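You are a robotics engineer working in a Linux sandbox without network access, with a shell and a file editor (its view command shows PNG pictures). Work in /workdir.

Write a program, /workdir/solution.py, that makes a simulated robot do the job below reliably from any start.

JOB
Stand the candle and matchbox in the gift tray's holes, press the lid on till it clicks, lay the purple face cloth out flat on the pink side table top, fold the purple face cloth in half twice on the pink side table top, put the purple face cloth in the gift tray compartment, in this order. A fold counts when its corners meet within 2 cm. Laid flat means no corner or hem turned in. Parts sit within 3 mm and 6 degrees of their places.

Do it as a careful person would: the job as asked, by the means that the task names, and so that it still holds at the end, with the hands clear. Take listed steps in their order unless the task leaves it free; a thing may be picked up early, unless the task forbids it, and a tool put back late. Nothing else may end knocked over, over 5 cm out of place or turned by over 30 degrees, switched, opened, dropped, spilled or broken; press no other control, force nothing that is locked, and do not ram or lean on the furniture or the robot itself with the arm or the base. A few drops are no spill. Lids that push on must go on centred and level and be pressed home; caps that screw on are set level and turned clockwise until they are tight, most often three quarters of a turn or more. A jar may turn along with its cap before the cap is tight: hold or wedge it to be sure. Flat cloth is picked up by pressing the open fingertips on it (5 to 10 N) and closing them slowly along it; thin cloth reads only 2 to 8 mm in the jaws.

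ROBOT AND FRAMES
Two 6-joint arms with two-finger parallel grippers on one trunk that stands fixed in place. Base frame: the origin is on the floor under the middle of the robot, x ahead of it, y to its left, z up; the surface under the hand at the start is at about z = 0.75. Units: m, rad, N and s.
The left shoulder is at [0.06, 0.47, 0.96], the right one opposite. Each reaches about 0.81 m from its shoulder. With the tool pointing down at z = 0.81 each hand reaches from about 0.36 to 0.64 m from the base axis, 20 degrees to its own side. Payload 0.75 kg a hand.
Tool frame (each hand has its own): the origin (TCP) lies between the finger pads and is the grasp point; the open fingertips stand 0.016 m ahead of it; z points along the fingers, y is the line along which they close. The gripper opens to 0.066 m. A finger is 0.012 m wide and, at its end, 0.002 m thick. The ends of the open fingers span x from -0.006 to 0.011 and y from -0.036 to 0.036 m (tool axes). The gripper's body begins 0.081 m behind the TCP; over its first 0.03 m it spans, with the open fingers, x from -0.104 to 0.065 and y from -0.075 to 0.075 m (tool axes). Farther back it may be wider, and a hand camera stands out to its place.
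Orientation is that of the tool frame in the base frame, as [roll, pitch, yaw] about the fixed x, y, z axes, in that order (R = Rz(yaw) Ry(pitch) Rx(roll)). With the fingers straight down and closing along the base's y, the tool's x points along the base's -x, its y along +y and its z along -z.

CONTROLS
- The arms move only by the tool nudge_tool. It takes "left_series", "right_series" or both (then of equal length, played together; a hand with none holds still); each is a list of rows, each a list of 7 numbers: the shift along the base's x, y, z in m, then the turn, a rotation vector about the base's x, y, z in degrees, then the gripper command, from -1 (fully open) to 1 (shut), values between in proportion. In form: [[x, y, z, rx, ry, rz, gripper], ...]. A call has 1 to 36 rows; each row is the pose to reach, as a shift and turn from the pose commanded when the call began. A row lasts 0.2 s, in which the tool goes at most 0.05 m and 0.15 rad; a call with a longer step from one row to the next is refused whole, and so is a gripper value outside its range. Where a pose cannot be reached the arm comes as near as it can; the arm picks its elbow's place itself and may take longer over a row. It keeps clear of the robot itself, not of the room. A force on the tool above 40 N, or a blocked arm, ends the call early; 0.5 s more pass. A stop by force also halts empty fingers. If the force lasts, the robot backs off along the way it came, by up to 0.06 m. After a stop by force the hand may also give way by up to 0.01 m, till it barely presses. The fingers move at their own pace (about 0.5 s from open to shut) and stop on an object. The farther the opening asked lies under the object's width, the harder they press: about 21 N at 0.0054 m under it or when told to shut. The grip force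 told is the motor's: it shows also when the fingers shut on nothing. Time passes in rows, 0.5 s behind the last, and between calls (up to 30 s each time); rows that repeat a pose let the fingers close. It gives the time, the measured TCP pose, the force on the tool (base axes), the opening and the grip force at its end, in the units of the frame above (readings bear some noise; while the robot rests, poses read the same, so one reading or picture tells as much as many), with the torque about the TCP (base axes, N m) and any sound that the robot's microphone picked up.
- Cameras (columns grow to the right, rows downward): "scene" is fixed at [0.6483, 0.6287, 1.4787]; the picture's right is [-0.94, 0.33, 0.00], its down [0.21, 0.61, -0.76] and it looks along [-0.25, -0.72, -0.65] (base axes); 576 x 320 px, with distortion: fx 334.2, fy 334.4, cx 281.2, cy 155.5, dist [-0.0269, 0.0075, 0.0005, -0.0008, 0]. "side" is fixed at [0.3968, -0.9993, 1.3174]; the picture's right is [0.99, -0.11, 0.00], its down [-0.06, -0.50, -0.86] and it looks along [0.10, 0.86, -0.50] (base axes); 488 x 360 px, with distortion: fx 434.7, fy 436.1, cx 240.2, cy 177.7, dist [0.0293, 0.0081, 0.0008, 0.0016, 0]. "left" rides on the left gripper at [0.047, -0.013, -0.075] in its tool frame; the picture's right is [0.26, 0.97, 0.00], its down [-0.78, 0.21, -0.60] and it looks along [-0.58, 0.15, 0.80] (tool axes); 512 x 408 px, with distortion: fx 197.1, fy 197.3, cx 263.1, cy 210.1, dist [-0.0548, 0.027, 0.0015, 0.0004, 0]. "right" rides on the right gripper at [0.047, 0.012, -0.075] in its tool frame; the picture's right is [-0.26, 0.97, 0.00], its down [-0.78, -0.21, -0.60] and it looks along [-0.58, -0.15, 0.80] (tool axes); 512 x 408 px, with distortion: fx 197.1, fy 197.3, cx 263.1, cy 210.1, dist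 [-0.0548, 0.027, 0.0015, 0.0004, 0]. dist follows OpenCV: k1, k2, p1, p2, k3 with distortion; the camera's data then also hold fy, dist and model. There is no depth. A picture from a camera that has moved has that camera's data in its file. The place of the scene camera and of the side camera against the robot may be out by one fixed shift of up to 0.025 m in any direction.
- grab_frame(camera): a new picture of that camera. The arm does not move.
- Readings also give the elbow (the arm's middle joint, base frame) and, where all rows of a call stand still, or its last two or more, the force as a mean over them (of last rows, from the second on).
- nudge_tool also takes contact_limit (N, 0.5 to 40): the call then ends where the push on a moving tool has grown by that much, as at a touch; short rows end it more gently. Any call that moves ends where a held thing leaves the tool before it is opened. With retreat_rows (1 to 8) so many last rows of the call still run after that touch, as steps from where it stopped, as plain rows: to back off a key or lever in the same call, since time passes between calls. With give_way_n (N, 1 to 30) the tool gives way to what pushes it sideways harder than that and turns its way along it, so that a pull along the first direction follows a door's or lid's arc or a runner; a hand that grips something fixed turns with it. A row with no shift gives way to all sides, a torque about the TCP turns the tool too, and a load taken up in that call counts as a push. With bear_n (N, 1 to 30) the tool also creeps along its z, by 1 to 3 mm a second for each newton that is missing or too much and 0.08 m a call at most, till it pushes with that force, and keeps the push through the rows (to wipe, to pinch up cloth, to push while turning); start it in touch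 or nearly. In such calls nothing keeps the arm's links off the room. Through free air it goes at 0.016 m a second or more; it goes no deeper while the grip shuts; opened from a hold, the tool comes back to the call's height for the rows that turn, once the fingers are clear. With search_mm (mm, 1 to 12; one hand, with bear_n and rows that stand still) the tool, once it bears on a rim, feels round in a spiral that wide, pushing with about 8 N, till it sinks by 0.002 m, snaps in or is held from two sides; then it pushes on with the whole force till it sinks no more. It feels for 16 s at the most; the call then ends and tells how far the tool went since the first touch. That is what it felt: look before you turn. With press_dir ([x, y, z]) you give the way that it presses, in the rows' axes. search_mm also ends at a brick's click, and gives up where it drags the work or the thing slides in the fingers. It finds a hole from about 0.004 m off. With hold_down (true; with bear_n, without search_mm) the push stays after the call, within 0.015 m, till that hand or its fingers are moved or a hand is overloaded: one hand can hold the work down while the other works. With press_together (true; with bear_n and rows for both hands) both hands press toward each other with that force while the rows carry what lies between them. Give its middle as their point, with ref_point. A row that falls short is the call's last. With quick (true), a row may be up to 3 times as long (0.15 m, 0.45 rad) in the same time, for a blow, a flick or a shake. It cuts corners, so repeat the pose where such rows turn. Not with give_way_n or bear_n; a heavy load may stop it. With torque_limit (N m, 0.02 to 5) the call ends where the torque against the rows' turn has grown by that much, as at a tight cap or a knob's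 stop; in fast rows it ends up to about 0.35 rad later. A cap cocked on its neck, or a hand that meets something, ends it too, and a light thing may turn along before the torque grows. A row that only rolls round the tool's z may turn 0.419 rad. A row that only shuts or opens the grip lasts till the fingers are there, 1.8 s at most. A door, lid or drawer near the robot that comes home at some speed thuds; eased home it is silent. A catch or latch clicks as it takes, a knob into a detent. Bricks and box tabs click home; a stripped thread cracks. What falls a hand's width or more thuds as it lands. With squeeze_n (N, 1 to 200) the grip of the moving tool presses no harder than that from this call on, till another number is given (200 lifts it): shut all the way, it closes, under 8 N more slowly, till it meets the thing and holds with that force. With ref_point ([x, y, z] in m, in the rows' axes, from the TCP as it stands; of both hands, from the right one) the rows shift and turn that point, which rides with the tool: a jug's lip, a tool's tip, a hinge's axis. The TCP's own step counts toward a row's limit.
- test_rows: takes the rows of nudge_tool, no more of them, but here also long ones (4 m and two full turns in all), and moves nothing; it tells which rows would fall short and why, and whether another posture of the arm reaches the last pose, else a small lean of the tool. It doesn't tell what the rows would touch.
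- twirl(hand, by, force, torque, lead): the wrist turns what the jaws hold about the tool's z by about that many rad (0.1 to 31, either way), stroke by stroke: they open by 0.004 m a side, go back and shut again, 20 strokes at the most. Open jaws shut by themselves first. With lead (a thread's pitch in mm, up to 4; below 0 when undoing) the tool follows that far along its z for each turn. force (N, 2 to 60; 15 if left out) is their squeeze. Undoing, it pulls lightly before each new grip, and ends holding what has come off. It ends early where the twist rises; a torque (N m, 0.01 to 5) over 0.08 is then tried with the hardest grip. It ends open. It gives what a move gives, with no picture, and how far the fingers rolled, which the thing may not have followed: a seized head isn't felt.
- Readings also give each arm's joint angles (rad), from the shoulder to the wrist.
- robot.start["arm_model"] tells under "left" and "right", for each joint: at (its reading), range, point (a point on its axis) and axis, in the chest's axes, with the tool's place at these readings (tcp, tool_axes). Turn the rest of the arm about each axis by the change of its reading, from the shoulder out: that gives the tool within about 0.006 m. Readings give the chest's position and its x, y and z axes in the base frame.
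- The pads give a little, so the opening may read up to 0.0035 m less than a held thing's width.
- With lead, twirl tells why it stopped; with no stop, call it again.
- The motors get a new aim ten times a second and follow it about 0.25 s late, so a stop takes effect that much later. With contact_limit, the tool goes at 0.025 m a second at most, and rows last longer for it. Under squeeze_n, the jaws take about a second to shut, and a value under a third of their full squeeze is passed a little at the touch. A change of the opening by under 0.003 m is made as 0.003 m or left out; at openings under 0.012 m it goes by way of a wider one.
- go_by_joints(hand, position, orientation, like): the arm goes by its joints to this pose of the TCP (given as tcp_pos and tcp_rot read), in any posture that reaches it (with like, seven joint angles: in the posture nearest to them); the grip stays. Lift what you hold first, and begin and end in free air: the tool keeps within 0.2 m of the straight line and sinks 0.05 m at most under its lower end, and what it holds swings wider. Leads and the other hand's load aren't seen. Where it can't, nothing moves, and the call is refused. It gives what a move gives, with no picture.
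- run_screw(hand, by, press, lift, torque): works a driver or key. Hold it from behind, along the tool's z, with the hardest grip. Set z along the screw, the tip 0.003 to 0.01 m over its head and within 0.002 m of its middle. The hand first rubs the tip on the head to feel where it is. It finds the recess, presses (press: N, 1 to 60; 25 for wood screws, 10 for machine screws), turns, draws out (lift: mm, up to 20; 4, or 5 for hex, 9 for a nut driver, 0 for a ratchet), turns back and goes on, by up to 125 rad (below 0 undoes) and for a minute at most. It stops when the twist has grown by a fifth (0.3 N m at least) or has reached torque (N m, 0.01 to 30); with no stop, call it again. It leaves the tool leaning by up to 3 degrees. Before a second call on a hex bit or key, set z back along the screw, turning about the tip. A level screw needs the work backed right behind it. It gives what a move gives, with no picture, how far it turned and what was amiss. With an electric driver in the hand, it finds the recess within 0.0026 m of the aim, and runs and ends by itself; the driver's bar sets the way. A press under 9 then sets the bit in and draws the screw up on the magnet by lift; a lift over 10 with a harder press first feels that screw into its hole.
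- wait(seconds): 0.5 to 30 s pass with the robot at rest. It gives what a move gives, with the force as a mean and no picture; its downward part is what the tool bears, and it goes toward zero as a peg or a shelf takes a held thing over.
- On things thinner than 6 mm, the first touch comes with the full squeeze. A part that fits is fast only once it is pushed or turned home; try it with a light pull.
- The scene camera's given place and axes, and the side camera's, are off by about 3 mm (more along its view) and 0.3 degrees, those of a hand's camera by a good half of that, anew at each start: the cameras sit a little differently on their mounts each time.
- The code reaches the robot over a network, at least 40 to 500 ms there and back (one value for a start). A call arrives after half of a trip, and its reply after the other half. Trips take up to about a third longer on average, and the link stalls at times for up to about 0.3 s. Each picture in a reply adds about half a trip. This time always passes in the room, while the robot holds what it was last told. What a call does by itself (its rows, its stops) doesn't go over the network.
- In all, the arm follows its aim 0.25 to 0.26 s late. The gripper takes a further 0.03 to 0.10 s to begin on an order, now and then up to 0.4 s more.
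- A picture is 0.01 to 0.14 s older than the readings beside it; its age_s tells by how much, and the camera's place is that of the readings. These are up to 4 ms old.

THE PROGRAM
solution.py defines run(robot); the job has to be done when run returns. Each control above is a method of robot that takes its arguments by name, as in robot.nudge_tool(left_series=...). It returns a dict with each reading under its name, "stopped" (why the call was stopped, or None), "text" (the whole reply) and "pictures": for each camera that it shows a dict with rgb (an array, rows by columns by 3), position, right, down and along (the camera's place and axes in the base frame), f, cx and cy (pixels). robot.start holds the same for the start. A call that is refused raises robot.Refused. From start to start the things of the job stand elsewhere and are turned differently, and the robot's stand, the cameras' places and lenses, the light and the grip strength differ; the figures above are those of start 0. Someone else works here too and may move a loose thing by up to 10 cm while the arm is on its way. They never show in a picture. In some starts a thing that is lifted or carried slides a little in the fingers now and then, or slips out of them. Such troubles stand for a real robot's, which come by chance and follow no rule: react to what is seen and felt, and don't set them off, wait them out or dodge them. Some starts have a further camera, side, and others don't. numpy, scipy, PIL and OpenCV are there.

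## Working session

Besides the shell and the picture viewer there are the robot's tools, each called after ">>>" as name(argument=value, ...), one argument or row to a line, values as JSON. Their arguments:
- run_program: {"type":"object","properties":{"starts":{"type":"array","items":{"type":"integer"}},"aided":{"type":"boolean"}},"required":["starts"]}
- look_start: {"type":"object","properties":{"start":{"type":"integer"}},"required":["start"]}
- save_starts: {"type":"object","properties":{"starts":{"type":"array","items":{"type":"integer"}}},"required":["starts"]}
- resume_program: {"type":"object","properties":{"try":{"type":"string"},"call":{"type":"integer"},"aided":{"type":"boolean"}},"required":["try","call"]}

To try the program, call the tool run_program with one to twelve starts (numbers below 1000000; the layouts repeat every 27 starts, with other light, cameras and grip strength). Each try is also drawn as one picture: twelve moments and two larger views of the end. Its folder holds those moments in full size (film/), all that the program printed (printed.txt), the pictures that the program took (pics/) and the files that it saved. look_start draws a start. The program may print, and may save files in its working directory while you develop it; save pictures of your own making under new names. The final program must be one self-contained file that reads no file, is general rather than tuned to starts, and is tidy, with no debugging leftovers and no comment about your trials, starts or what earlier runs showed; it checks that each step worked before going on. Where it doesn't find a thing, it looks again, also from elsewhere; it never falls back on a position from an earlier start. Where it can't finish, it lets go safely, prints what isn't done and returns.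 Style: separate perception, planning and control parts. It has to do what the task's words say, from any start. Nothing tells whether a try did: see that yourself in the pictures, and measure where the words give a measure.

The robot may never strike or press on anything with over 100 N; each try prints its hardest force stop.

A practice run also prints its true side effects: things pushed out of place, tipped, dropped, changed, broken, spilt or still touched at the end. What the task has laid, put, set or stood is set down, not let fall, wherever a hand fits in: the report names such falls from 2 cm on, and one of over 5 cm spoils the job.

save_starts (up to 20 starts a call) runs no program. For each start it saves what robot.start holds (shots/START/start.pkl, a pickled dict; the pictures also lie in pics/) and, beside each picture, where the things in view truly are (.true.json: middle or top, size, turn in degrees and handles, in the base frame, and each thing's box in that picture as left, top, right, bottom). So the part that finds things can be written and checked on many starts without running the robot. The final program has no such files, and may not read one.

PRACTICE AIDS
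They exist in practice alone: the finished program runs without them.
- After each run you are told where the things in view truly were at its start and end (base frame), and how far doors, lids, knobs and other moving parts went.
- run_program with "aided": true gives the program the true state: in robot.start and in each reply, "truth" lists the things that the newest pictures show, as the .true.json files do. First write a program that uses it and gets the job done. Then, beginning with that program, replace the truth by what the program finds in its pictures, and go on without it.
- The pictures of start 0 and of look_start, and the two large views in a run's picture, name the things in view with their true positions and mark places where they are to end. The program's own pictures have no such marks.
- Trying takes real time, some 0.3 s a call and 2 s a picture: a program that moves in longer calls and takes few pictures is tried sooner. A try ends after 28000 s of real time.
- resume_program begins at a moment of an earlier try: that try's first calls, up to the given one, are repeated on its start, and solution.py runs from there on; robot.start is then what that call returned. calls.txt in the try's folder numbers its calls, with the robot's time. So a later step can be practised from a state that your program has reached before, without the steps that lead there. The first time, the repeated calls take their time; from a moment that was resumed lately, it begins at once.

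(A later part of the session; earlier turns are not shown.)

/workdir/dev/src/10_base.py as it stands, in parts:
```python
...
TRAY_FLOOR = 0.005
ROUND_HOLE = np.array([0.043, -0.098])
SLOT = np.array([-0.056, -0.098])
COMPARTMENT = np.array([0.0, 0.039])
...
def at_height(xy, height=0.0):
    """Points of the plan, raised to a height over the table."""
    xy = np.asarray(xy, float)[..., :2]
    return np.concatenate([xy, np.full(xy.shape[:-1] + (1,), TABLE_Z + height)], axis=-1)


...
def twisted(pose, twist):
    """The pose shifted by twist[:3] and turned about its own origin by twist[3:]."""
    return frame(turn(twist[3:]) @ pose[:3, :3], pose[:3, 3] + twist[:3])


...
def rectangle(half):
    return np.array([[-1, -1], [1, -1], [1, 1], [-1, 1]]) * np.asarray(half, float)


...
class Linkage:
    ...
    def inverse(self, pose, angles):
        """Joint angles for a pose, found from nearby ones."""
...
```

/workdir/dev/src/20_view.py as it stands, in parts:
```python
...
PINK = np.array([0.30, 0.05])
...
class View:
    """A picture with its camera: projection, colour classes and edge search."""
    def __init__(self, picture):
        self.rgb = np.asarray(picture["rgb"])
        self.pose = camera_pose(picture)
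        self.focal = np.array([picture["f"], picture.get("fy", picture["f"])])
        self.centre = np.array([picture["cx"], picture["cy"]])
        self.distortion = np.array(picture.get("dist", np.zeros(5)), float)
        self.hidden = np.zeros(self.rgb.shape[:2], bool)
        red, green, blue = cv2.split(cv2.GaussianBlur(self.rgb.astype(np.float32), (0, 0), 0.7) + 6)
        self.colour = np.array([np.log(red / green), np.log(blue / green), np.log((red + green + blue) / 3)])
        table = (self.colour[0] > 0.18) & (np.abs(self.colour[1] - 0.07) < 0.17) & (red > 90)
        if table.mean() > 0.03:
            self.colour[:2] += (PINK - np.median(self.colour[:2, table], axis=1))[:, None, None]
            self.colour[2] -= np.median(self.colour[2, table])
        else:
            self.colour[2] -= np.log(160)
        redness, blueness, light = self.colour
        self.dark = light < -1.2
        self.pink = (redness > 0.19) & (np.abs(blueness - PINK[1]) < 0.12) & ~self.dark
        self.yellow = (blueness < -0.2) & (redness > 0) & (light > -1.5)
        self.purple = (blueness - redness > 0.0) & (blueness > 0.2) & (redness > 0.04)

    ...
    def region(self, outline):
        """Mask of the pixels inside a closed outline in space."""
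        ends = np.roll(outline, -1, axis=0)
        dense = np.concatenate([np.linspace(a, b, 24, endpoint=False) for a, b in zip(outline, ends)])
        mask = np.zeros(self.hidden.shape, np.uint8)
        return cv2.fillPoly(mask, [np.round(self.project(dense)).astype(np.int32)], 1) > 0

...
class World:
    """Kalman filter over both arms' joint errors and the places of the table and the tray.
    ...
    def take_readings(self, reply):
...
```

```bash
cd /workdir; cat dev/explib.py dev/e1.py; cat dev/t10.py dev/t11.py; cat dev/mont.py
```

```text
import numpy as np, pickle, time, os, sys
from scipy.spatial.transform import Rotation as Rot
DOWN=Rot.from_euler('xyz',[np.pi,0,np.pi])
SH={'left':np.array([0.06,0.47,0.96]),'right':np.array([0.06,-0.47,0.96])}
def ori(yaw,tilt=0,az=None):
    az=yaw if az is None else az
    ax=np.array([np.sin(np.radians(az)),-np.cos(np.radians(az)),0])
    return Rot.from_rotvec(ax*np.radians(tilt))*Rot.from_euler('z',yaw,degrees=True)*DOWN
def azim(h,p): return np.degrees(np.arctan2(p[1]-SH[h][1],p[0]-SH[h][0]))
class X:
    def __init__(s,robot):
        s.robot=robot; s.r=robot.start; s.log=[]; s.g={h:1-2*min(1,robot.start[h+'_width']/0.066) if robot.start[h+'_finger_force']<3 else 1 for h in SH}; s.t0=time.time()
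        s.start=int(os.getcwd().split('start')[-1].split('_')[0])
        s.log.append(('start',robot.start,None))
    def pose(s,h): return np.array(s.r[h+'_tcp_pos']), Rot.from_euler('xyz',s.r[h+'_tcp_rot'])
    def rows(s,h,p,R,n):
        p0,R0=s.pose(h); d=np.array(p)-p0; rv=np.degrees((R*R0.inv()).as_rotvec())
        return [[float(x) for x in list(d*(k+1)/n)+list(rv*(k+1)/n)+[s.g[h]]] for k in range(n)]
    def need(s,h,p,R,step):
        p0,R0=s.pose(h)
        return int(max(np.linalg.norm(np.array(p)-p0)/step,(R*R0.inv()).magnitude()/0.13))+1
    def call(s,**kw):
        t=time.time(); t0=s.r['t']; s.r=s.robot.nudge_tool(**kw); s.log.append(('move',s.r,kw))
        s.dt=(round(time.time()-t,1),round(s.r['t']-t0,1))
        if s.r['stopped']: print('  STOPPED',s.r['stopped'])
        return s.r
    def move(s,h,p,R,step=0.04,say=True,**kw):
        r=s.call(**{h+'_series':s.rows(h,p,R,min(36,s.need(h,p,R,step)))},**kw)
        if say: print(h,'->',np.round(p,3),'real/sim',s.dt,'err',np.round((s.pose(h)[0]-p)*1e3,1),np.round(np.degrees((s.pose(h)[1]*R.inv()).as_rotvec()),1),'F',r[h+'_wrist_force'],'w',r[h+'_width'])
        return r
    def move2(s,pl,Rl,pr,Rr,step=0.04,**kw):
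        n=min(36,max(s.need('left',pl,Rl,step),s.need('right',pr,Rr,step)))
        r=s.call(left_series=s.rows('left',pl,Rl,n),right_series=s.rows('right',pr,Rr,n),**kw)
        print('both real/sim',s.dt,'err',np.round((s.pose('left')[0]-pl)*1e3,1),np.round((s.pose('right')[0]-pr)*1e3,1),r['left_width'],r['right_width'])
        return r
    def grip(s,h,g,n=3,**kw):
        g0=s.g[h]; s.g[h]=g
        r=s.call(**{h+'_series':[[0,0,0,0,0,0,float(g0+(g-g0)*(k+1)/n)] for k in range(n)]},**kw)
        print(h,'grip',g,'real/sim',s.dt,'w',r[h+'_width'],r[h+'_finger_force'],'pos',r[h+'_tcp_pos'],'F',r[h+'_wrist_force'])
        return r
    def grab(s,c):
        r=s.robot.grab_frame(camera=c); s.log.append(('pic',r,s.r)); return r
    def cloth(s,r=None):
        for t in (r or s.r).get('truth',[]):
            if 'cloth' in t['name']: return t
    def save(s):
        pickle.dump(s.log,open('log.pkl','wb')); print('real total',round(time.time()-s.t0))
def run(robot):
    x=X(robot)
    try:
        if x.start==2: cloth(x)
        else: calib(x)
    finally: x.save()
def calib(x):
    rng=np.random.default_rng(1)
    x.move('left',[0.38,0.3,1.0],ori(-20),say=False)
    for h,P in (('right',[(0.36,-0.40,0.95,20,0),(0.42,-0.36,0.95,20,0),(0.5,-0.36,0.95,20,0),(0.58,-0.36,0.95,20,0),(0.58,-0.36,0.88,20,0),(0.5,-0.36,0.88,20,0),(0.42,-0.36,0.88,20,0),(0.36,-0.36,0.88,20,0),(0.42,-0.36,0.88,20,0),(0.42,-0.28,0.88,20,0),(0.42,-0.28,0.88,60,0),(0.42,-0.28,0.88,100,0),(0.42,-0.28,0.88,-20,0),(0.42,-0.28,0.88,-60,0),(0.42,-0.28,0.88,20,0),(0.42,-0.18,0.88,20,0),(0.42,-0.08,0.88,20,0),(0.45,-0.08,0.88,40,20),(0.5,-0.05,0.88,40,35),(0.55,-0.15,0.9,30,30),(0.55,-0.3,0.95,20,20),(0.45,-0.3,1.03,20,0),(0.45,-0.45,1.03,20,0),(0.35,-0.45,1.0,20,15)]),
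                ('left',[(0.36,0.15,0.95,-40,0),(0.36,0.05,0.95,-40,0),(0.42,0.03,0.95,-40,0),(0.42,0.03,0.88,-40,0),(0.42,0.03,0.88,-80,0),(0.42,0.03,0.88,0,0),(0.42,-0.05,0.88,-50,20),(0.42,-0.12,0.88,-50,35),(0.5,0.02,0.88,-50,20),(0.5,0.12,0.9,-50,0),(0.42,0.15,1.0,-60,0),(0.42,0.3,1.0,-60,0),(0.35,0.35,0.95,-60,0)])):
        for px,py,pz,yaw,tilt in P:
            p=np.array([px,py,pz]); R=ori(yaw,tilt,azim(h,p))
            x.move(h,p,R); x.grab(h)
def cloth(x):
    x.move('left',[0.38,0.3,1.0],ori(-20))
    c=x.cloth(x.robot.start); print(c)
    k=np.array(c['own_corners'][3]); m=np.array(c['centre']); d=(m-k)[:2]; d/=np.linalg.norm(d)
    p=np.array([*(k[:2]+d*0.03),0.85])
    R=ori(20)
    x.move('right',p,R); x.grab('right')
    x.grip('right',-0.3,1)
    p[2]=0.79; x.move('right',p,R); x.move('right',p,R); x.grab('right')
    p[2]=0.74; r=x.move('right',p,R,step=0.01,contact_limit=5); print(r['text']); x.grab('right')
    r=x.grip('right',1,8,bear_n=7); print(r['text']); x.grab('right')
    p=x.pose('right')[0]
    for dz in (0.1,0.1,0.1,0.1):
        p[2]+=dz; p[0]-=0.03; r=x.move('right',p,R); print(x.cloth(x.grab('side'))); x.grab('right')
import sys,glob,json,pickle,time
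for f in sorted(glob.glob('dev/src/[12]*.py')): exec(open(f).read())
np.set_printoptions(precision=3,suppress=True,linewidth=160)
for i in range(0,40):
    s=pickle.load(open(f'shots/{i}/start.pkl','rb')); t0=time.time()
    w=World(s)
    views=[View(s['pictures']['scene'])]+[w.hand_view(h,s['pictures'][h]) for h in SIDES]
    a=w.find_table(views); b=w.find_tray(views); g=w.state[30:].copy()
    w.register('right',views[2]); o=w.orient_tray(views[2]); w.register('left',views[1])
    print(i,a,b,g,'->',w.state[30:],o,round(views[2].tray_match,2),round(views[1].tray_match,2),'mount',((w.mount['right']-w.told_mount['right'])[:3,3]*1e3).round(1),round(time.time()-t0,1))
import sys,glob,json,pickle,time
for f in sorted(glob.glob('dev/src/[12]*.py')): exec(open(f).read())
np.set_printoptions(precision=3,suppress=True,linewidth=160)
rect=[]
for st in (0,8):
    log=pickle.load(open(f'runs/004_start{st}/log.pkl','rb')); s=log[0][1]
    w=World(s)
    views=[View(s['pictures']['scene'])]+[w.hand_view(h,s['pictures'][h]) for h in SIDES]
    a=w.find_table(views); b=w.find_tray(views)
    w.register('right',views[2]); o=w.orient_tray(views[2]); w.register('left',views[1])
    E=[]
    for k,r,m in log[1:]:
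        if k=='move': w.take_readings(r); continue
        h,p=list(r['pictures'].items())[0]
        v=w.hand_view(h,p); T0=invert(w.tray)@w.tool(h); w.register(h,v); T1=invert(w.tray)@w.tool(h)
        e=twist_between(T0,T1); E.append(np.r_[e[:3]*1e3,np.degrees(e[3:]),v.tray_match])
        if h=='right' and v.sees(np.array([w.in_tray(SLOT,.024),w.in_tray(ROUND_HOLE,.024)])).all() and v.pose[2,3]<1.0:
            xs=np.arange(-0.11,0.11,0.00025); ys=np.arange(-0.148,-0.048,0.00025)
            X,Y=np.meshgrid(xs,ys); uv=v.project(carry(w.tray,np.stack([X,Y,np.full(X.shape,TRAY_HEIGHT)],-1))).astype(np.float32)
            im=cv2.remap(np.ascontiguousarray(v.rgb[...,::-1]),uv[...,0],uv[...,1],cv2.INTER_CUBIC)
            P=lambda x,y:(int(round((x+0.11)/0.00025)),int(round((y+0.148)/0.00025)))
            for a in np.arange(0,6.28,0.3): cv2.circle(im,P(*(ROUND_HOLE+0.0295*heading(a))),1,(255,0,0),-1)
            for c in rectangle([0.0095,0.0285]): cv2.circle(im,P(*(SLOT+c)),1,(255,0,0),-1)
            rect.append(im)
    E=np.array(E); print(st,w.state[30:]); print('rms right',np.sqrt((E[:24]**2).mean(0)),'left',np.sqrt((E[24:]**2).mean(0))); print(E[:4]); print(E[:,6].round(2))
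sys.path.insert(0,'dev'); from mont import mont
mont(rect[:8],'dev/m.png',2,1); print(len(rect))
import sys, cv2, numpy as np
def mont(files,out,cols,scale=1.0,labels=None):
    ims=[cv2.imread(f) if isinstance(f,str) else f for f in files]
    ims=[cv2.resize(i,None,fx=scale,fy=scale,interpolation=cv2.INTER_CUBIC if scale>1 else cv2.INTER_AREA) for i in ims]
    h=max(i.shape[0] for i in ims);w=max(i.shape[1] for i in ims)
    T=[]
    for k,i in enumerate(ims):
        t=np.zeros((h,w,3),np.uint8);t[:i.shape[0],:i.shape[1]]=i
        lab=labels[k] if labels else (files[k][-28:] if isinstance(files[k],str) else '')
        cv2.putText(t,lab,(3,14),0,0.45,(0,255,255),1)
        T.append(t)
    while len(T)%cols:T.append(np.zeros_like(T[0]))
    cv2.imwrite(out,np.vstack([np.hstack(T[k:k+cols]) for k in range(0,len(T),cols)]))
if __name__=='__main__':
    mont(sys.argv[4:],sys.argv[1],int(sys.argv[2]),float(sys.argv[3]))
```

View /workdir/start0/pics/000_scene.png

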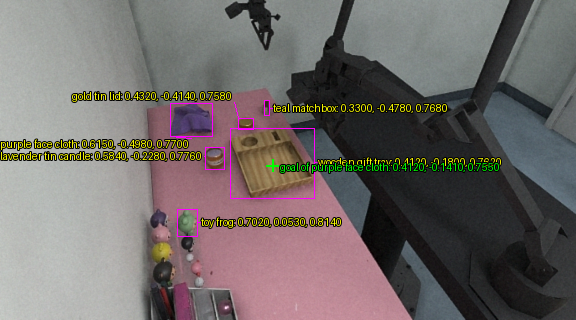

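```bash
cd /workdir; cat shots/0/pics/*scene.true.json | head -120; ls runs/003_start0/pics runs/004_start2/pics
```

```text
{"time_s": 0.0, "things": [{"name": "lavender tin candle", "centre": [0.584, -0.228, 0.776], "size": [0.056, 0.056, 0.052], "yaw": -41.0, "tilt": 0, "foot_top_z": [0.75, 0.802], "box": [205, 147, 224, 169]}, {"name": "teal matchbox", "centre": [0.33, -0.478, 0.768], "size": [0.053, 0.015, 0.037], "yaw": 66.0, "tilt": 0, "foot_top_z": [0.75, 0.787], "box": [264, 100, 269, 115]}, {"name": "gold tin lid", "centre": [0.432, -0.414, 0.758], "size": [0.058, 0.058, 0.016], "yaw": -152.0, "tilt": 0, "foot_top_z": [0.75, 0.766], "box": [238, 118, 253, 129]}, {"name": "purple face cloth", "centre": [0.615, -0.498, 0.77], "corners": [[0.712, -0.435, 0.754], [0.569, -0.402, 0.765], [0.598, -0.641, 0.753], [0.68, -0.601, 0.77]], "top_z": 0.807, "own_corners": [[0.635, -0.425, 0.756], [0.559, -0.487, 0.753], [0.598, -0.641, 0.753], [0.712, -0.435, 0.754]], "lies_open": 0.36, "box": [170, 103, 212, 136]}, {"name": "pink side table top", "top": [0.533, -0.058, 0.75], "size": [1.21, 0.51], "yaw": -90.0}, {"name": "gift tray compartment", "top": [0.412, -0.141, 0.755], "size": [0.19, 0.19], "yaw": -90.0}, {"name": "wooden gift tray", "centre": [0.412, -0.18, 0.762], "size": [0.282, 0.204, 0.024], "yaw": -90.0, "tilt": 0, "foot_top_z": [0.75, 0.774], "box": [230, 128, 314, 198]}, {"name": "toy frog", "centre": [0.702, 0.053, 0.814], "size": [0.052, 0.048, 0.068], "yaw": -104.0, "tilt": 0, "foot_top_z": [0.78, 0.848], "box": [177, 209, 197, 236]}]}runs/003_start0/pics:
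000_left.json
000_left.png
000_right.json
000_right.png
000_scene.json
000_scene.png
000_side.json
000_side.png
002_right.json
002_right.png
006_right.json
006_right.png
009_right.json
009_right.png
013_right.json
013_right.png
016_right.json
016_right.png
020_right.json
020_right.png
024_right.json
024_right.png
028_right.json
028_right.png
031_right.json
031_right.png
034_left.json
034_left.png
036_left.json
036_left.png
038_left.json
038_left.png

runs/004_start2/pics:
000_left.json
000_left.png
000_right.json
000_right.png
000_scene.json
000_scene.png
000_side.json
000_side.png
003_right.json
003_right.png
008_right.json
008_right.png
010_right.json
010_right.png
013_right.json
013_right.png
015_side.json
015_side.png
016_right.json
016_right.png
018_side.json
018_side.png
019_right.json
019_right.png
021_side.json
021_side.png
022_right.json
022_right.png
025_side.json
025_side.png
026_right.json
026_right.png
```

```bash
cd /workdir; python3 dev/mont.py dev/m.png 3 1.0 runs/003_start0/pics/0{00,02,06,09,13,16,20,24,28}_right.png
```

```text
(no output)
```

View /workdir/dev/m.png

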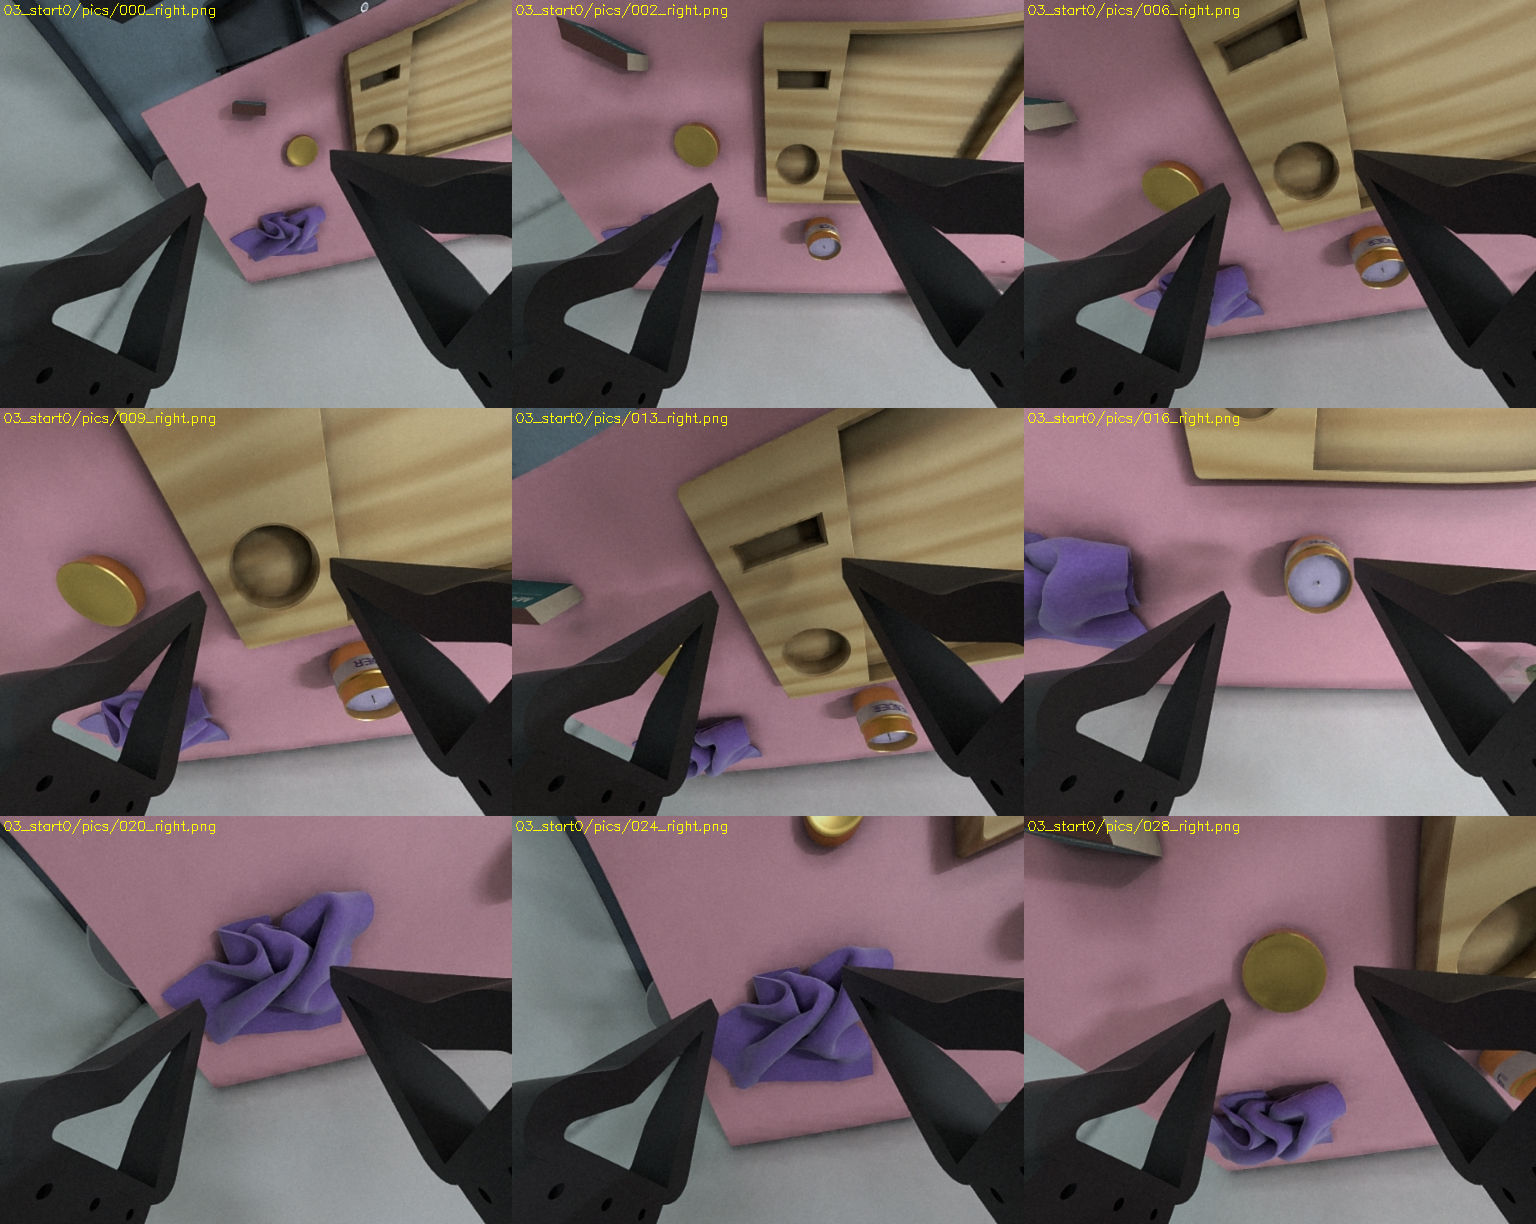

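```bash
cd /workdir; cat > dev/t12.py <<'EOF'
import sys,glob,json,pickle,time
for f in sorted(glob.glob('dev/src/[12]*.py')): exec(open(f).read())
np.set_printoptions(precision=2,suppress=True,linewidth=160)
R={}
for i in range(0,40):
    s=pickle.load(open(f'shots/{i}/start.pkl','rb'))
    T={t['name']:t for t in json.load(open(glob.glob(f'shots/{i}/pics/*scene.true.json')[0]))['things']}
    tb=[t for n,t in T.items() if 'table' in n][0]['top']
    for c,p in s['pictures'].items():
        v=View(p)
        red, green, blue = cv2.split(cv2.GaussianBlur(v.rgb.astype(np.float32), (0, 0), 0.7) + 6)
        col=np.array([np.log(red / green), np.log(blue / green), np.log((red + green + blue) / 3)])
        m=v.region(at_height(rectangle([0.2,0.55])+tb[:2]))&(col[2]>4.3)
        if m.sum()<500: continue
        H,ea,eb=np.histogram2d(col[0][m],col[1][m],bins=60,range=[[-0.3,0.9],[-0.6,0.6]])
        H=cv2.GaussianBlur(H,(0,0),1.2); k=np.unravel_index(H.argmax(),H.shape)
        R.setdefault(c,[]).append([i,ea[k[0]]+.01,eb[k[1]]+.01,np.exp(np.median(col[2][m])),m.mean()])
for c in R:
    a=np.array(R[c]); print(c,len(a),'min',a.min(0),'max',a.max(0),'sd',a.std(0),'mean',a.mean(0)); 
    d=np.hypot(a[:,1]-.3,a[:,2]-.05); print(a[np.argsort(-d)[:5]])
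EOF
python3 dev/t12.py
```

```text
scene 40 min [  0.     0.11  -0.03 124.12   0.1 ] max [ 39.     0.39   0.17 166.55   0.19] sd [11.54  0.04  0.03  9.07  0.02] mean [ 19.5    0.3    0.05 141.23   0.15]
[[ 28.     0.11   0.17 143.19   0.16]
 [  7.     0.39   0.01 144.17   0.16]
 [ 27.     0.35  -0.03 166.55   0.14]
 [  3.     0.23   0.11 164.06   0.15]
 [ 26.     0.37   0.03 140.9    0.16]]
right 40 min [  0.     0.21  -0.03 110.57   0.13] max [ 39.     0.39   0.11 168.8    0.31] sd [11.54  0.03  0.03 10.11  0.05] mean [ 19.5    0.31   0.05 146.08   0.21]
[[  4.     0.39   0.01 110.57   0.15]
 [  7.     0.21   0.09 147.18   0.16]
 [ 27.     0.35  -0.03 155.22   0.13]
 [ 16.     0.27   0.11 164.58   0.26]
 [ 21.     0.35   0.01 135.89   0.26]]
left 40 min [  0.     0.23  -0.01 131.18   0.13] max [ 39.     0.41   0.09 178.54   0.39] sd [11.54  0.03  0.02 10.45  0.07] mean [ 19.5    0.3    0.05 151.69   0.22]
[[ 19.     0.41   0.01 151.1    0.15]
 [ 29.     0.37   0.01 151.54   0.15]
 [ 37.     0.35  -0.01 153.56   0.16]
 [ 22.     0.23   0.07 146.     0.27]
 [  6.     0.33  -0.01 139.43   0.29]]
side 40 min [  0.     0.25  -0.03 113.02   0.12] max [ 39.     0.41   0.09 177.05   0.25] sd [11.54  0.03  0.02 16.39  0.03] mean [ 19.5    0.31   0.05 142.96   0.21]
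[[ 27.     0.41  -0.03 174.9    0.25]
 [  9.     0.35   0.01 126.2    0.23]
 [ 18.     0.35   0.01 145.95   0.18]
 [ 29.     0.35   0.03 129.66   0.22]
 [ 30.     0.35   0.03 171.24   0.24]]
```

```bash
cd /workdir; python3 - <<'EOF'
import re
p='dev/src/20_view.py'; s=open(p).read()
s=s.replace('''        table = (self.colour[0] > 0.18) & (np.abs(self.colour[1] - 0.07) < 0.17) & (red > 90)
''','''        tint, warmth = np.tensordot([[1, 1.3], [1, -1]], self.colour[:2] - PINK[:, None, None], 1)
        table = (np.abs(tint) < 0.15) & (np.abs(warmth) < 0.38) & (red > 90)
''')
open(p,'w').write(s)
p='dev/src/10_base.py'; s=open(p).read()
s=s.replace('[0.043, -0.098]','[0.0427, -0.0973]').replace('[-0.056, -0.098]','[-0.0562, -0.0975]')
open(p,'w').write(s)
EOF
python3 dev/t10.py | awk '{print}' | cut -c1-150 | sed -n '1,40p' | grep -v "True True .* True" ; python3 dev/t10.py | sed -n 29p
```

```text
3 True True [ 0.54  -0.076  0.     0.412 -0.188  0.   ] -> [ 0.528 -0.06  -0.02   0.406 -0.192 -0.02 ] False 1.0 1.0 mount [-1.7 -1.   1.6] 0.4
8 True True [ 0.492 -0.084 -0.052  0.364 -0.188  0.   ] -> [ 0.479 -0.069 -0.01   0.359 -0.191 -0.013] False 1.0 0.96 mount [-1.4 -1.1  1.8] 0.4
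19 True True [ 0.524 -0.052  0.     0.404 -0.18   0.   ] -> [ 0.531 -0.058 -0.026  0.409 -0.192 -0.045] False 1.0 1.0 mount [ 0.5  1.1 -0. ] 0.4
22 True True [ 0.54  -0.052  0.     0.42  -0.156  0.   ] -> [ 0.545 -0.067 -0.033  0.415 -0.167 -0.048] False 1.0 0.81 mount [-1.2 -0.7  2. ] 0.4
25 True True [ 0.532 -0.06  -0.052  0.412 -0.18   0.   ] -> [ 0.532 -0.063 -0.02   0.409 -0.194 -0.02 ] False 1.0 1.0 mount [-0.7  0.7 -0.1] 0.4
27 True True [ 0.532 -0.06   0.     0.404 -0.18   0.087] -> [ 0.519 -0.04   0.019  0.402 -0.175  0.021] False 0.95 0.97 mount [ 1.6 -0.1 -0.8] 0.4
28 True True [ 0.54  -0.044 -0.052  0.412 -0.188  0.   ] -> [ 0.542 -0.057 -0.038  0.416 -0.188 -0.043] False 0.89 1.0 mount [-0.8  2.6 -1.7] 0.4
38 True True [ 0.484 -0.068  0.     0.364 -0.188  0.   ] -> [ 0.48  -0.061 -0.004  0.361 -0.187 -0.007] False 1.0 1.0 mount [ 2.4 -1.6 -3. ] 0.4
28 True True [ 0.54  -0.044 -0.052  0.412 -0.188  0.   ] -> [ 0.542 -0.057 -0.038  0.416 -0.188 -0.043] False 0.89 1.0 mount [-0.8  2.6 -1.7] 0.4
```

```bash
cd /workdir; cat > dev/t13.py <<'EOF'
import glob,json,numpy as np
for i in range(27):
    T={}
    for f in glob.glob(f'shots/{i}/pics/*.true.json'):
        for t in json.load(open(f))['things']: T[t['name']]=t
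    o=f'{i:2d} '
    for n in ('lavender tin candle','teal matchbox','gold tin lid','purple face cloth'):
        t=T[n]; c=np.array(t['centre']); o+=f" | {c[0]:.2f} {c[1]:.2f} r{np.hypot(c[0]-.06,c[1]+.47):.2f}"+(f" y{t['yaw']:4.0f}" if 'match' in n else '')
    print(o)
EOF
python3 dev/t13.py
```

```text
 0  | 0.58 -0.23 r0.58 | 0.33 -0.48 r0.27 y  66 | 0.43 -0.41 r0.38 | 0.61 -0.50 r0.56
 1  | 0.59 -0.05 r0.68 | 0.45 -0.41 r0.39 y-145 | 0.37 -0.40 r0.31 | 0.60 -0.51 r0.54
 2  | 0.58 -0.11 r0.63 | 0.42 -0.41 r0.36 y 165 | 0.59 -0.26 r0.57 | 0.51 -0.47 r0.45
 3  | 0.61 -0.12 r0.65 | 0.45 -0.40 r0.39 y  56 | 0.62 -0.29 r0.59 | 0.62 -0.49 r0.56
 4  | 0.65 -0.11 r0.69 | 0.37 -0.43 r0.31 y-150 | 0.60 -0.24 r0.59 | 0.55 -0.52 r0.49
 5  | 0.61 -0.15 r0.64 | 0.46 -0.45 r0.40 y -38 | 0.60 -0.26 r0.57 | 0.59 -0.50 r0.53
 6  | 0.63 -0.14 r0.66 | 0.39 -0.53 r0.34 y -17 | 0.61 -0.31 r0.58 | 0.60 -0.44 r0.54
 7  | 0.57 -0.06 r0.66 | 0.45 -0.41 r0.39 y -36 | 0.59 -0.22 r0.59 | 0.60 -0.47 r0.55
 8  | 0.40 -0.38 r0.35 | 0.30 -0.42 r0.25 y 175 | 0.56 -0.23 r0.55 | 0.54 -0.49 r0.48
 9  | 0.57 -0.16 r0.60 | 0.58 -0.25 r0.57 y-173 | 0.63 -0.32 r0.59 | 0.52 -0.51 r0.46
10  | 0.57 -0.06 r0.66 | 0.33 -0.41 r0.28 y-153 | 0.54 -0.30 r0.51 | 0.45 -0.50 r0.39
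11  | 0.62 -0.12 r0.66 | 0.32 -0.47 r0.26 y -46 | 0.60 -0.25 r0.59 | 0.50 -0.50 r0.44
12  | 0.64 -0.09 r0.70 | 0.35 -0.43 r0.29 y -59 | 0.59 -0.29 r0.56 | 0.58 -0.51 r0.52
13  | 0.60 -0.16 r0.62 | 0.43 -0.46 r0.37 y -12 | 0.62 -0.26 r0.59 | 0.53 -0.46 r0.47
14  | 0.65 -0.11 r0.69 | 0.32 -0.38 r0.28 y 130 | 0.64 -0.20 r0.64 | 0.51 -0.46 r0.45
15  | 0.66 -0.15 r0.68 | 0.37 -0.40 r0.32 y -13 | 0.60 -0.28 r0.58 | 0.55 -0.46 r0.49
16  | 0.59 -0.07 r0.67 | 0.34 -0.37 r0.30 y  28 | 0.61 -0.28 r0.58 | 0.61 -0.49 r0.55
17  | 0.55 -0.25 r0.54 | 0.35 -0.40 r0.30 y-119 | 0.59 -0.12 r0.63 | 0.49 -0.49 r0.44
18  | 0.61 -0.09 r0.67 | 0.63 -0.30 r0.59 y 114 | 0.60 -0.21 r0.60 | 0.52 -0.47 r0.46
19  | 0.59 -0.07 r0.67 | 0.34 -0.37 r0.30 y  27 | 0.43 -0.41 r0.38 | 0.56 -0.43 r0.51
20  | 0.54 -0.08 r0.62 | 0.39 -0.49 r0.33 y -29 | 0.53 -0.29 r0.50 | 0.48 -0.47 r0.42
21  | 0.67 -0.19 r0.67 | 0.42 -0.47 r0.36 y -77 | 0.57 -0.28 r0.55 | 0.62 -0.43 r0.56
22  | 0.57 -0.14 r0.61 | 0.62 -0.24 r0.60 y 100 | 0.40 -0.37 r0.35 | 0.54 -0.47 r0.48
23  | 0.59 -0.08 r0.66 | 0.37 -0.41 r0.32 y  11 | 0.41 -0.49 r0.35 | 0.60 -0.50 r0.55
24  | 0.66 -0.26 r0.64 | 0.35 -0.38 r0.31 y -17 | 0.61 -0.16 r0.63 | 0.57 -0.48 r0.51
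25  | 0.60 -0.19 r0.61 | 0.39 -0.40 r0.34 y-158 | 0.63 -0.29 r0.60 | 0.59 -0.48 r0.53
26  | 0.62 -0.09 r0.68 | 0.36 -0.40 r0.31 y 142 | 0.59 -0.23 r0.58 | 0.58 -0.46 r0.53
```

View /workdir/dev/layouts.png

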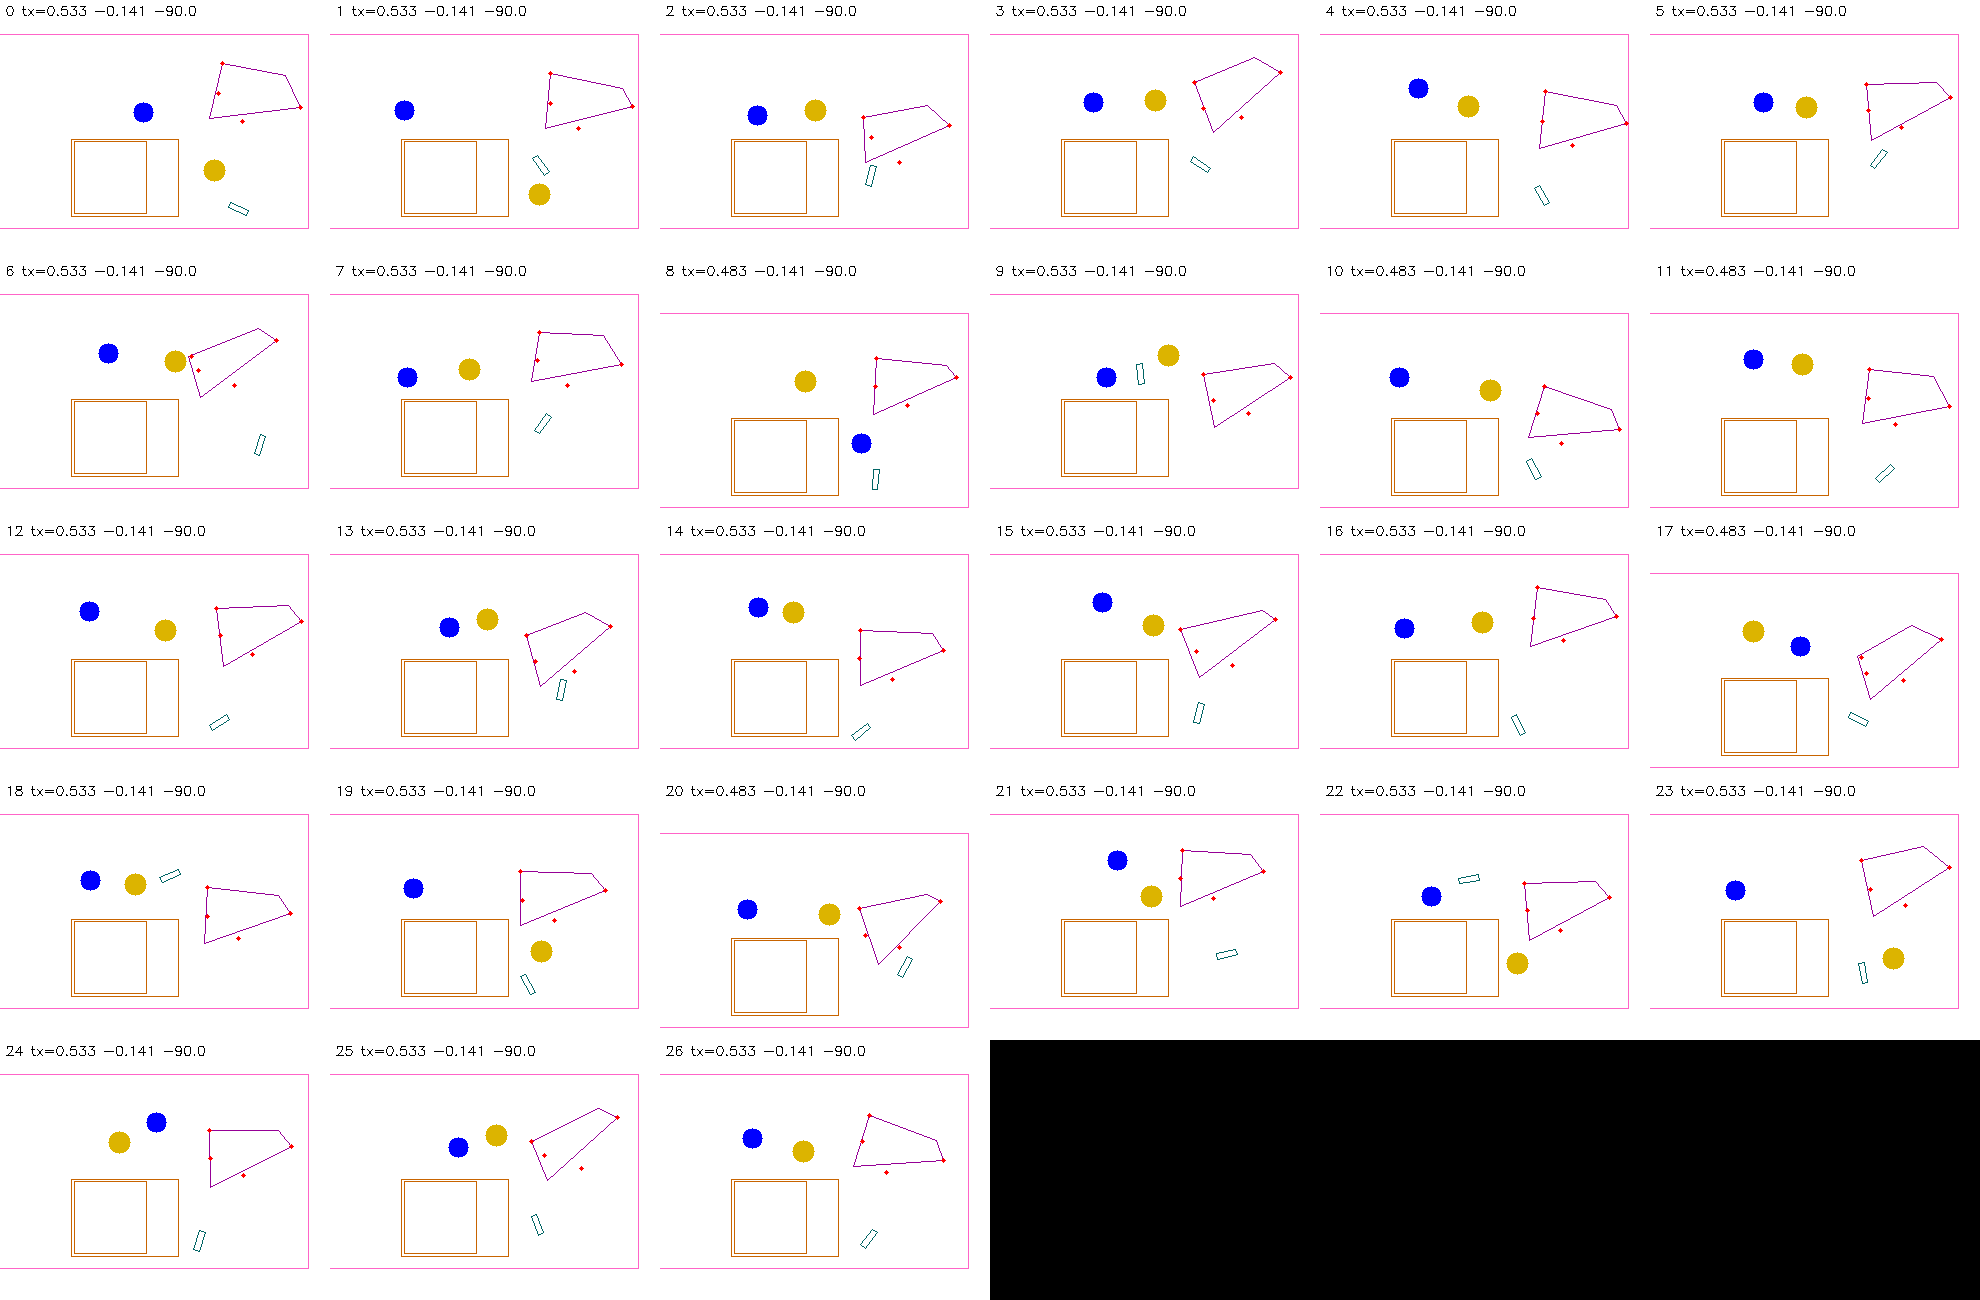

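```bash
cd /workdir; cat > dev/t14.py <<'EOF'
# friction / sag of the joints: commanded minus measured, from the calibration logs
import sys,glob,json,pickle,time
for f in sorted(glob.glob('dev/src/[12]*.py')): exec(open(f).read())
np.set_printoptions(precision=1,suppress=True,linewidth=180)
for st in (0,8):
    log=pickle.load(open(f'runs/004_start{st}/log.pkl','rb')); s=log[0][1]
    w=World(s); h='right'; L=w.linkage[h]
    cmd=w.reading[h].copy(); qc=w.angles[h].copy(); q0=qc.copy()
    print(L.limits.T*57.3)
    for k,r,m in log[1:]:
        if k!='move' or h+'_series' not in m: continue
        row=np.array(m[h+'_series'][-1]); cmd=twisted(cmd,np.r_[row[:3],np.radians(row[3:6])])
        qp=w.angles[h].copy(); w.take_readings(r)
        qr=L.inverse(w.reading[h],w.angles[h]); qc=L.inverse(cmd,qr)
        print('moved',(w.angles[h]-qp)*1e3,'  cmd-meas',(qc-qr)*1e3)
EOF
python3 dev/t14.py
```

```text
[[-175. -104.    2. -175. -105. -175.]
 [ 175.   70.  178.  175.  126.  175.]]
moved [ 159.  145.  188.    3. -357. -181.]   cmd-meas [11.2  6.2  2.1 -2.9  0.4  1.9]
moved [  79.  214. -237.   -5.   38.   59.]   cmd-meas [  8.7   8.5 -18.5  -1.    7.9   7.1]
moved [ -44.  257. -381.    2.  124.  -38.]   cmd-meas [ -1.6   2.2 -15.1  -1.9   3.7   2.5]
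moved [ -45.  298. -497.    0.  192.  -37.]   cmd-meas [  0.6   1.5 -21.6  -2.   10.7  -1.2]
moved [   0.   27.  157.    0. -196.   -2.]   cmd-meas [ 2.2  7.5 -9.4 -4.2  3.4 -2.2]
moved [  29. -234.  473.    0. -209.   20.]   cmd-meas [ 10.2 -14.8  -9.9  -5.8   7.1  15.8]
moved [  65. -248.  337.   -2. -113.   76.]   cmd-meas [  5.9 -11.6  -1.9  -6.3   3.3   9.9]
moved [  52. -162.  234.   -5.  -69.   53.]   cmd-meas [ 4.6 -6.2 -1.3 -0.3 -0.5  4.9]
moved [ -47.  150. -199.    2.   44.  -49.]   cmd-meas [ -7.2  10.7 -24.    6.6  12.5 -10.2]
moved [ 171.   97. -150.    7.   58.  162.]   cmd-meas [ -0.7  15.4 -29.7   4.5  14.8   3.4]
moved [   0.   16.  -19.   10.   14. -681.]   cmd-meas [  7.6   6.4 -18.2 -10.    5.3  -0.8]
moved [   0.    0.    0.    2.   -6. -722.]   cmd-meas [ 11.7  -5.8  -0.8 -16.   -7.3  11.5]
moved [  16.    0.   -4.  -33.   32. 2119.]   cmd-meas [ -1.6   2.9 -12.6  14.3  -0.9  -4. ]
moved [  0.   0.   0.   7. -28. 707.]   cmd-meas [ -5.5 -10.8  10.9  17.2 -19.5  -6. ]
moved [  -12.     0.    12.    33.     2. -1409.]   cmd-meas [ -5.6  -4.6  -9.4   3.5   8.  -13.7]
moved [ 190.  140. -235.  -18.   78.  176.]   cmd-meas [  1.2   8.2 -31.   -0.7  19.2   3.4]
moved [ 154.  263. -470.   -8.  211.  164.]   cmd-meas [ -1.2   0.5 -12.6   5.7   3.    0.9]
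moved [ -37. -146.  344.    7. -530. -383.]   cmd-meas [ -5.2 -21.9  -7.7  10.4   4.  -11.9]
moved [ -26.   22.   -9.    8. -304.  -44.]   cmd-meas [ -5.7   2.8 -27.1   8.2   5.5  -5.3]
moved [-192.  -10.  -14.    4.  136.   -5.]   cmd-meas [  4.  -30.3 -21.   -8.5  16.1   9.5]
moved [-234. -218.   67.  -14.  306.  -56.]   cmd-meas [  3.  -27.7 -13.1  -4.   10.5   2.7]
moved [  75. -131. -123.   -7.  598.   73.]   cmd-meas [  3.4 -23.8  -3.3   2.7   5.6   0.4]
moved [-365. -128.  189.   17.  -57. -361.]   cmd-meas [  1.4 -23.    3.7  -0.3   5.3  -4.6]
moved [  12. -488.  628.   -1. -405.    0.]   cmd-meas [ 10.3 -16.5  12.3  -8.4  -3.7  14.9]
[[-175. -104.    2. -175. -105. -175.]
 [ 175.   70.  178.  175.  126.  175.]]
moved [ 115.  -70.  405.    7. -345. -225.]   cmd-meas [  9.   -9.5  17.4  -5.3 -13.5   2.4]
moved [  78.  182. -206.   -2.   12.   66.]   cmd-meas [  6.2   9.4 -16.9  -8.8   7.1   6.4]
moved [ -45.  263. -388.   -6.  129.  -45.]   cmd-meas [ -2.3   9.6 -21.4  -4.5   9.4   1.3]
moved [ -44.  304. -501.    3.  197.  -37.]   cmd-meas [ -1.7  16.4 -42.5  -4.9  23.4  -0.5]
moved [  -1.   40.  138.    0. -185.    0.]   cmd-meas [ -1.6  11.4 -13.6  -4.6   8.7  -3. ]
moved [  31. -241.  480.   -2. -213.   21.]   cmd-meas [  4.1 -15.3  -6.   -4.    8.9   9.9]
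moved [  59. -255.  346.   -1. -108.   66.]   cmd-meas [ 4.  -9.6  0.5 -3.3 -3.9 10.4]
moved [  48. -157.  228.    3.  -78.   49.]   cmd-meas [11.  -5.1  4.3 -5.1 -5.1 17.2]
moved [ -39.  142. -186.    0.   40.  -38.]   cmd-meas [ -2.5  18.8 -25.4  -4.5  12.6   1.7]
moved [ 173.  117. -166.   -3.   70.  169.]   cmd-meas [  0.9  11.  -23.8  -0.3   9.9   6.3]
moved [   0.    3.   -9.   12.    5. -686.]   cmd-meas [  5.3   0.2 -13.1  -7.4  -0.4  -1.4]
moved [   0.    0.   -2.   17.    3. -733.]   cmd-meas [  5.6 -10.6  -0.5 -22.7 -15.7  16.7]
moved [   9.    4.  -24.  -54.   48. 2133.]   cmd-meas [ -1.4   8.7 -14.5  14.5  -2.1  -0.7]
moved [  1.   0.  17.  14. -51. 709.]   cmd-meas [ -2.6  -8.9  10.9  21.9 -21.7 -14.5]
moved [   -3.     0.     9.    40.    10. -1425.]   cmd-meas [ -5.9  -1.2 -12.    0.2   5.9 -10.5]
moved [ 183.  132. -237.  -29.   75.  187.]   cmd-meas [  1.6  14.8 -26.1   1.9  10.3   2.5]
moved [ 152.  262. -435.   -2.  187.  161.]   cmd-meas [  3.2  10.7 -34.6   7.1  14.3   2.8]
moved [ -31. -134.  302.   17. -502. -391.]   cmd-meas [ -2.8 -21.5  -8.5   1.4   1.8  -3. ]
moved [ -28.   10.    5.   -7. -315.  -30.]   cmd-meas [ -3.7   8.2 -25.7  -2.6   2.9   6.4]
moved [-185.  -14.   -2.  -12.  136.    9.]   cmd-meas [  0.1 -17.4 -31.6   2.4  16.4   3.3]
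moved [-239. -206.   51.   14.  301.  -70.]   cmd-meas [ -2.3 -18.1 -17.7  -2.7  15.2  -2.3]
moved [  64. -131. -110.  -10.  600.   61.]   cmd-meas [  6.3 -19.7 -12.2  -0.7  11.5   2.9]
moved [-352. -136.  176.   12.  -45. -351.]   cmd-meas [  2.2 -15.8   0.2  -1.8   4.1  -2.3]
moved [   7. -483.  630.   -2. -409.   -1.]   cmd-meas [ 13.6  -6.9  11.7  -9.4 -11.1  16.2]
```

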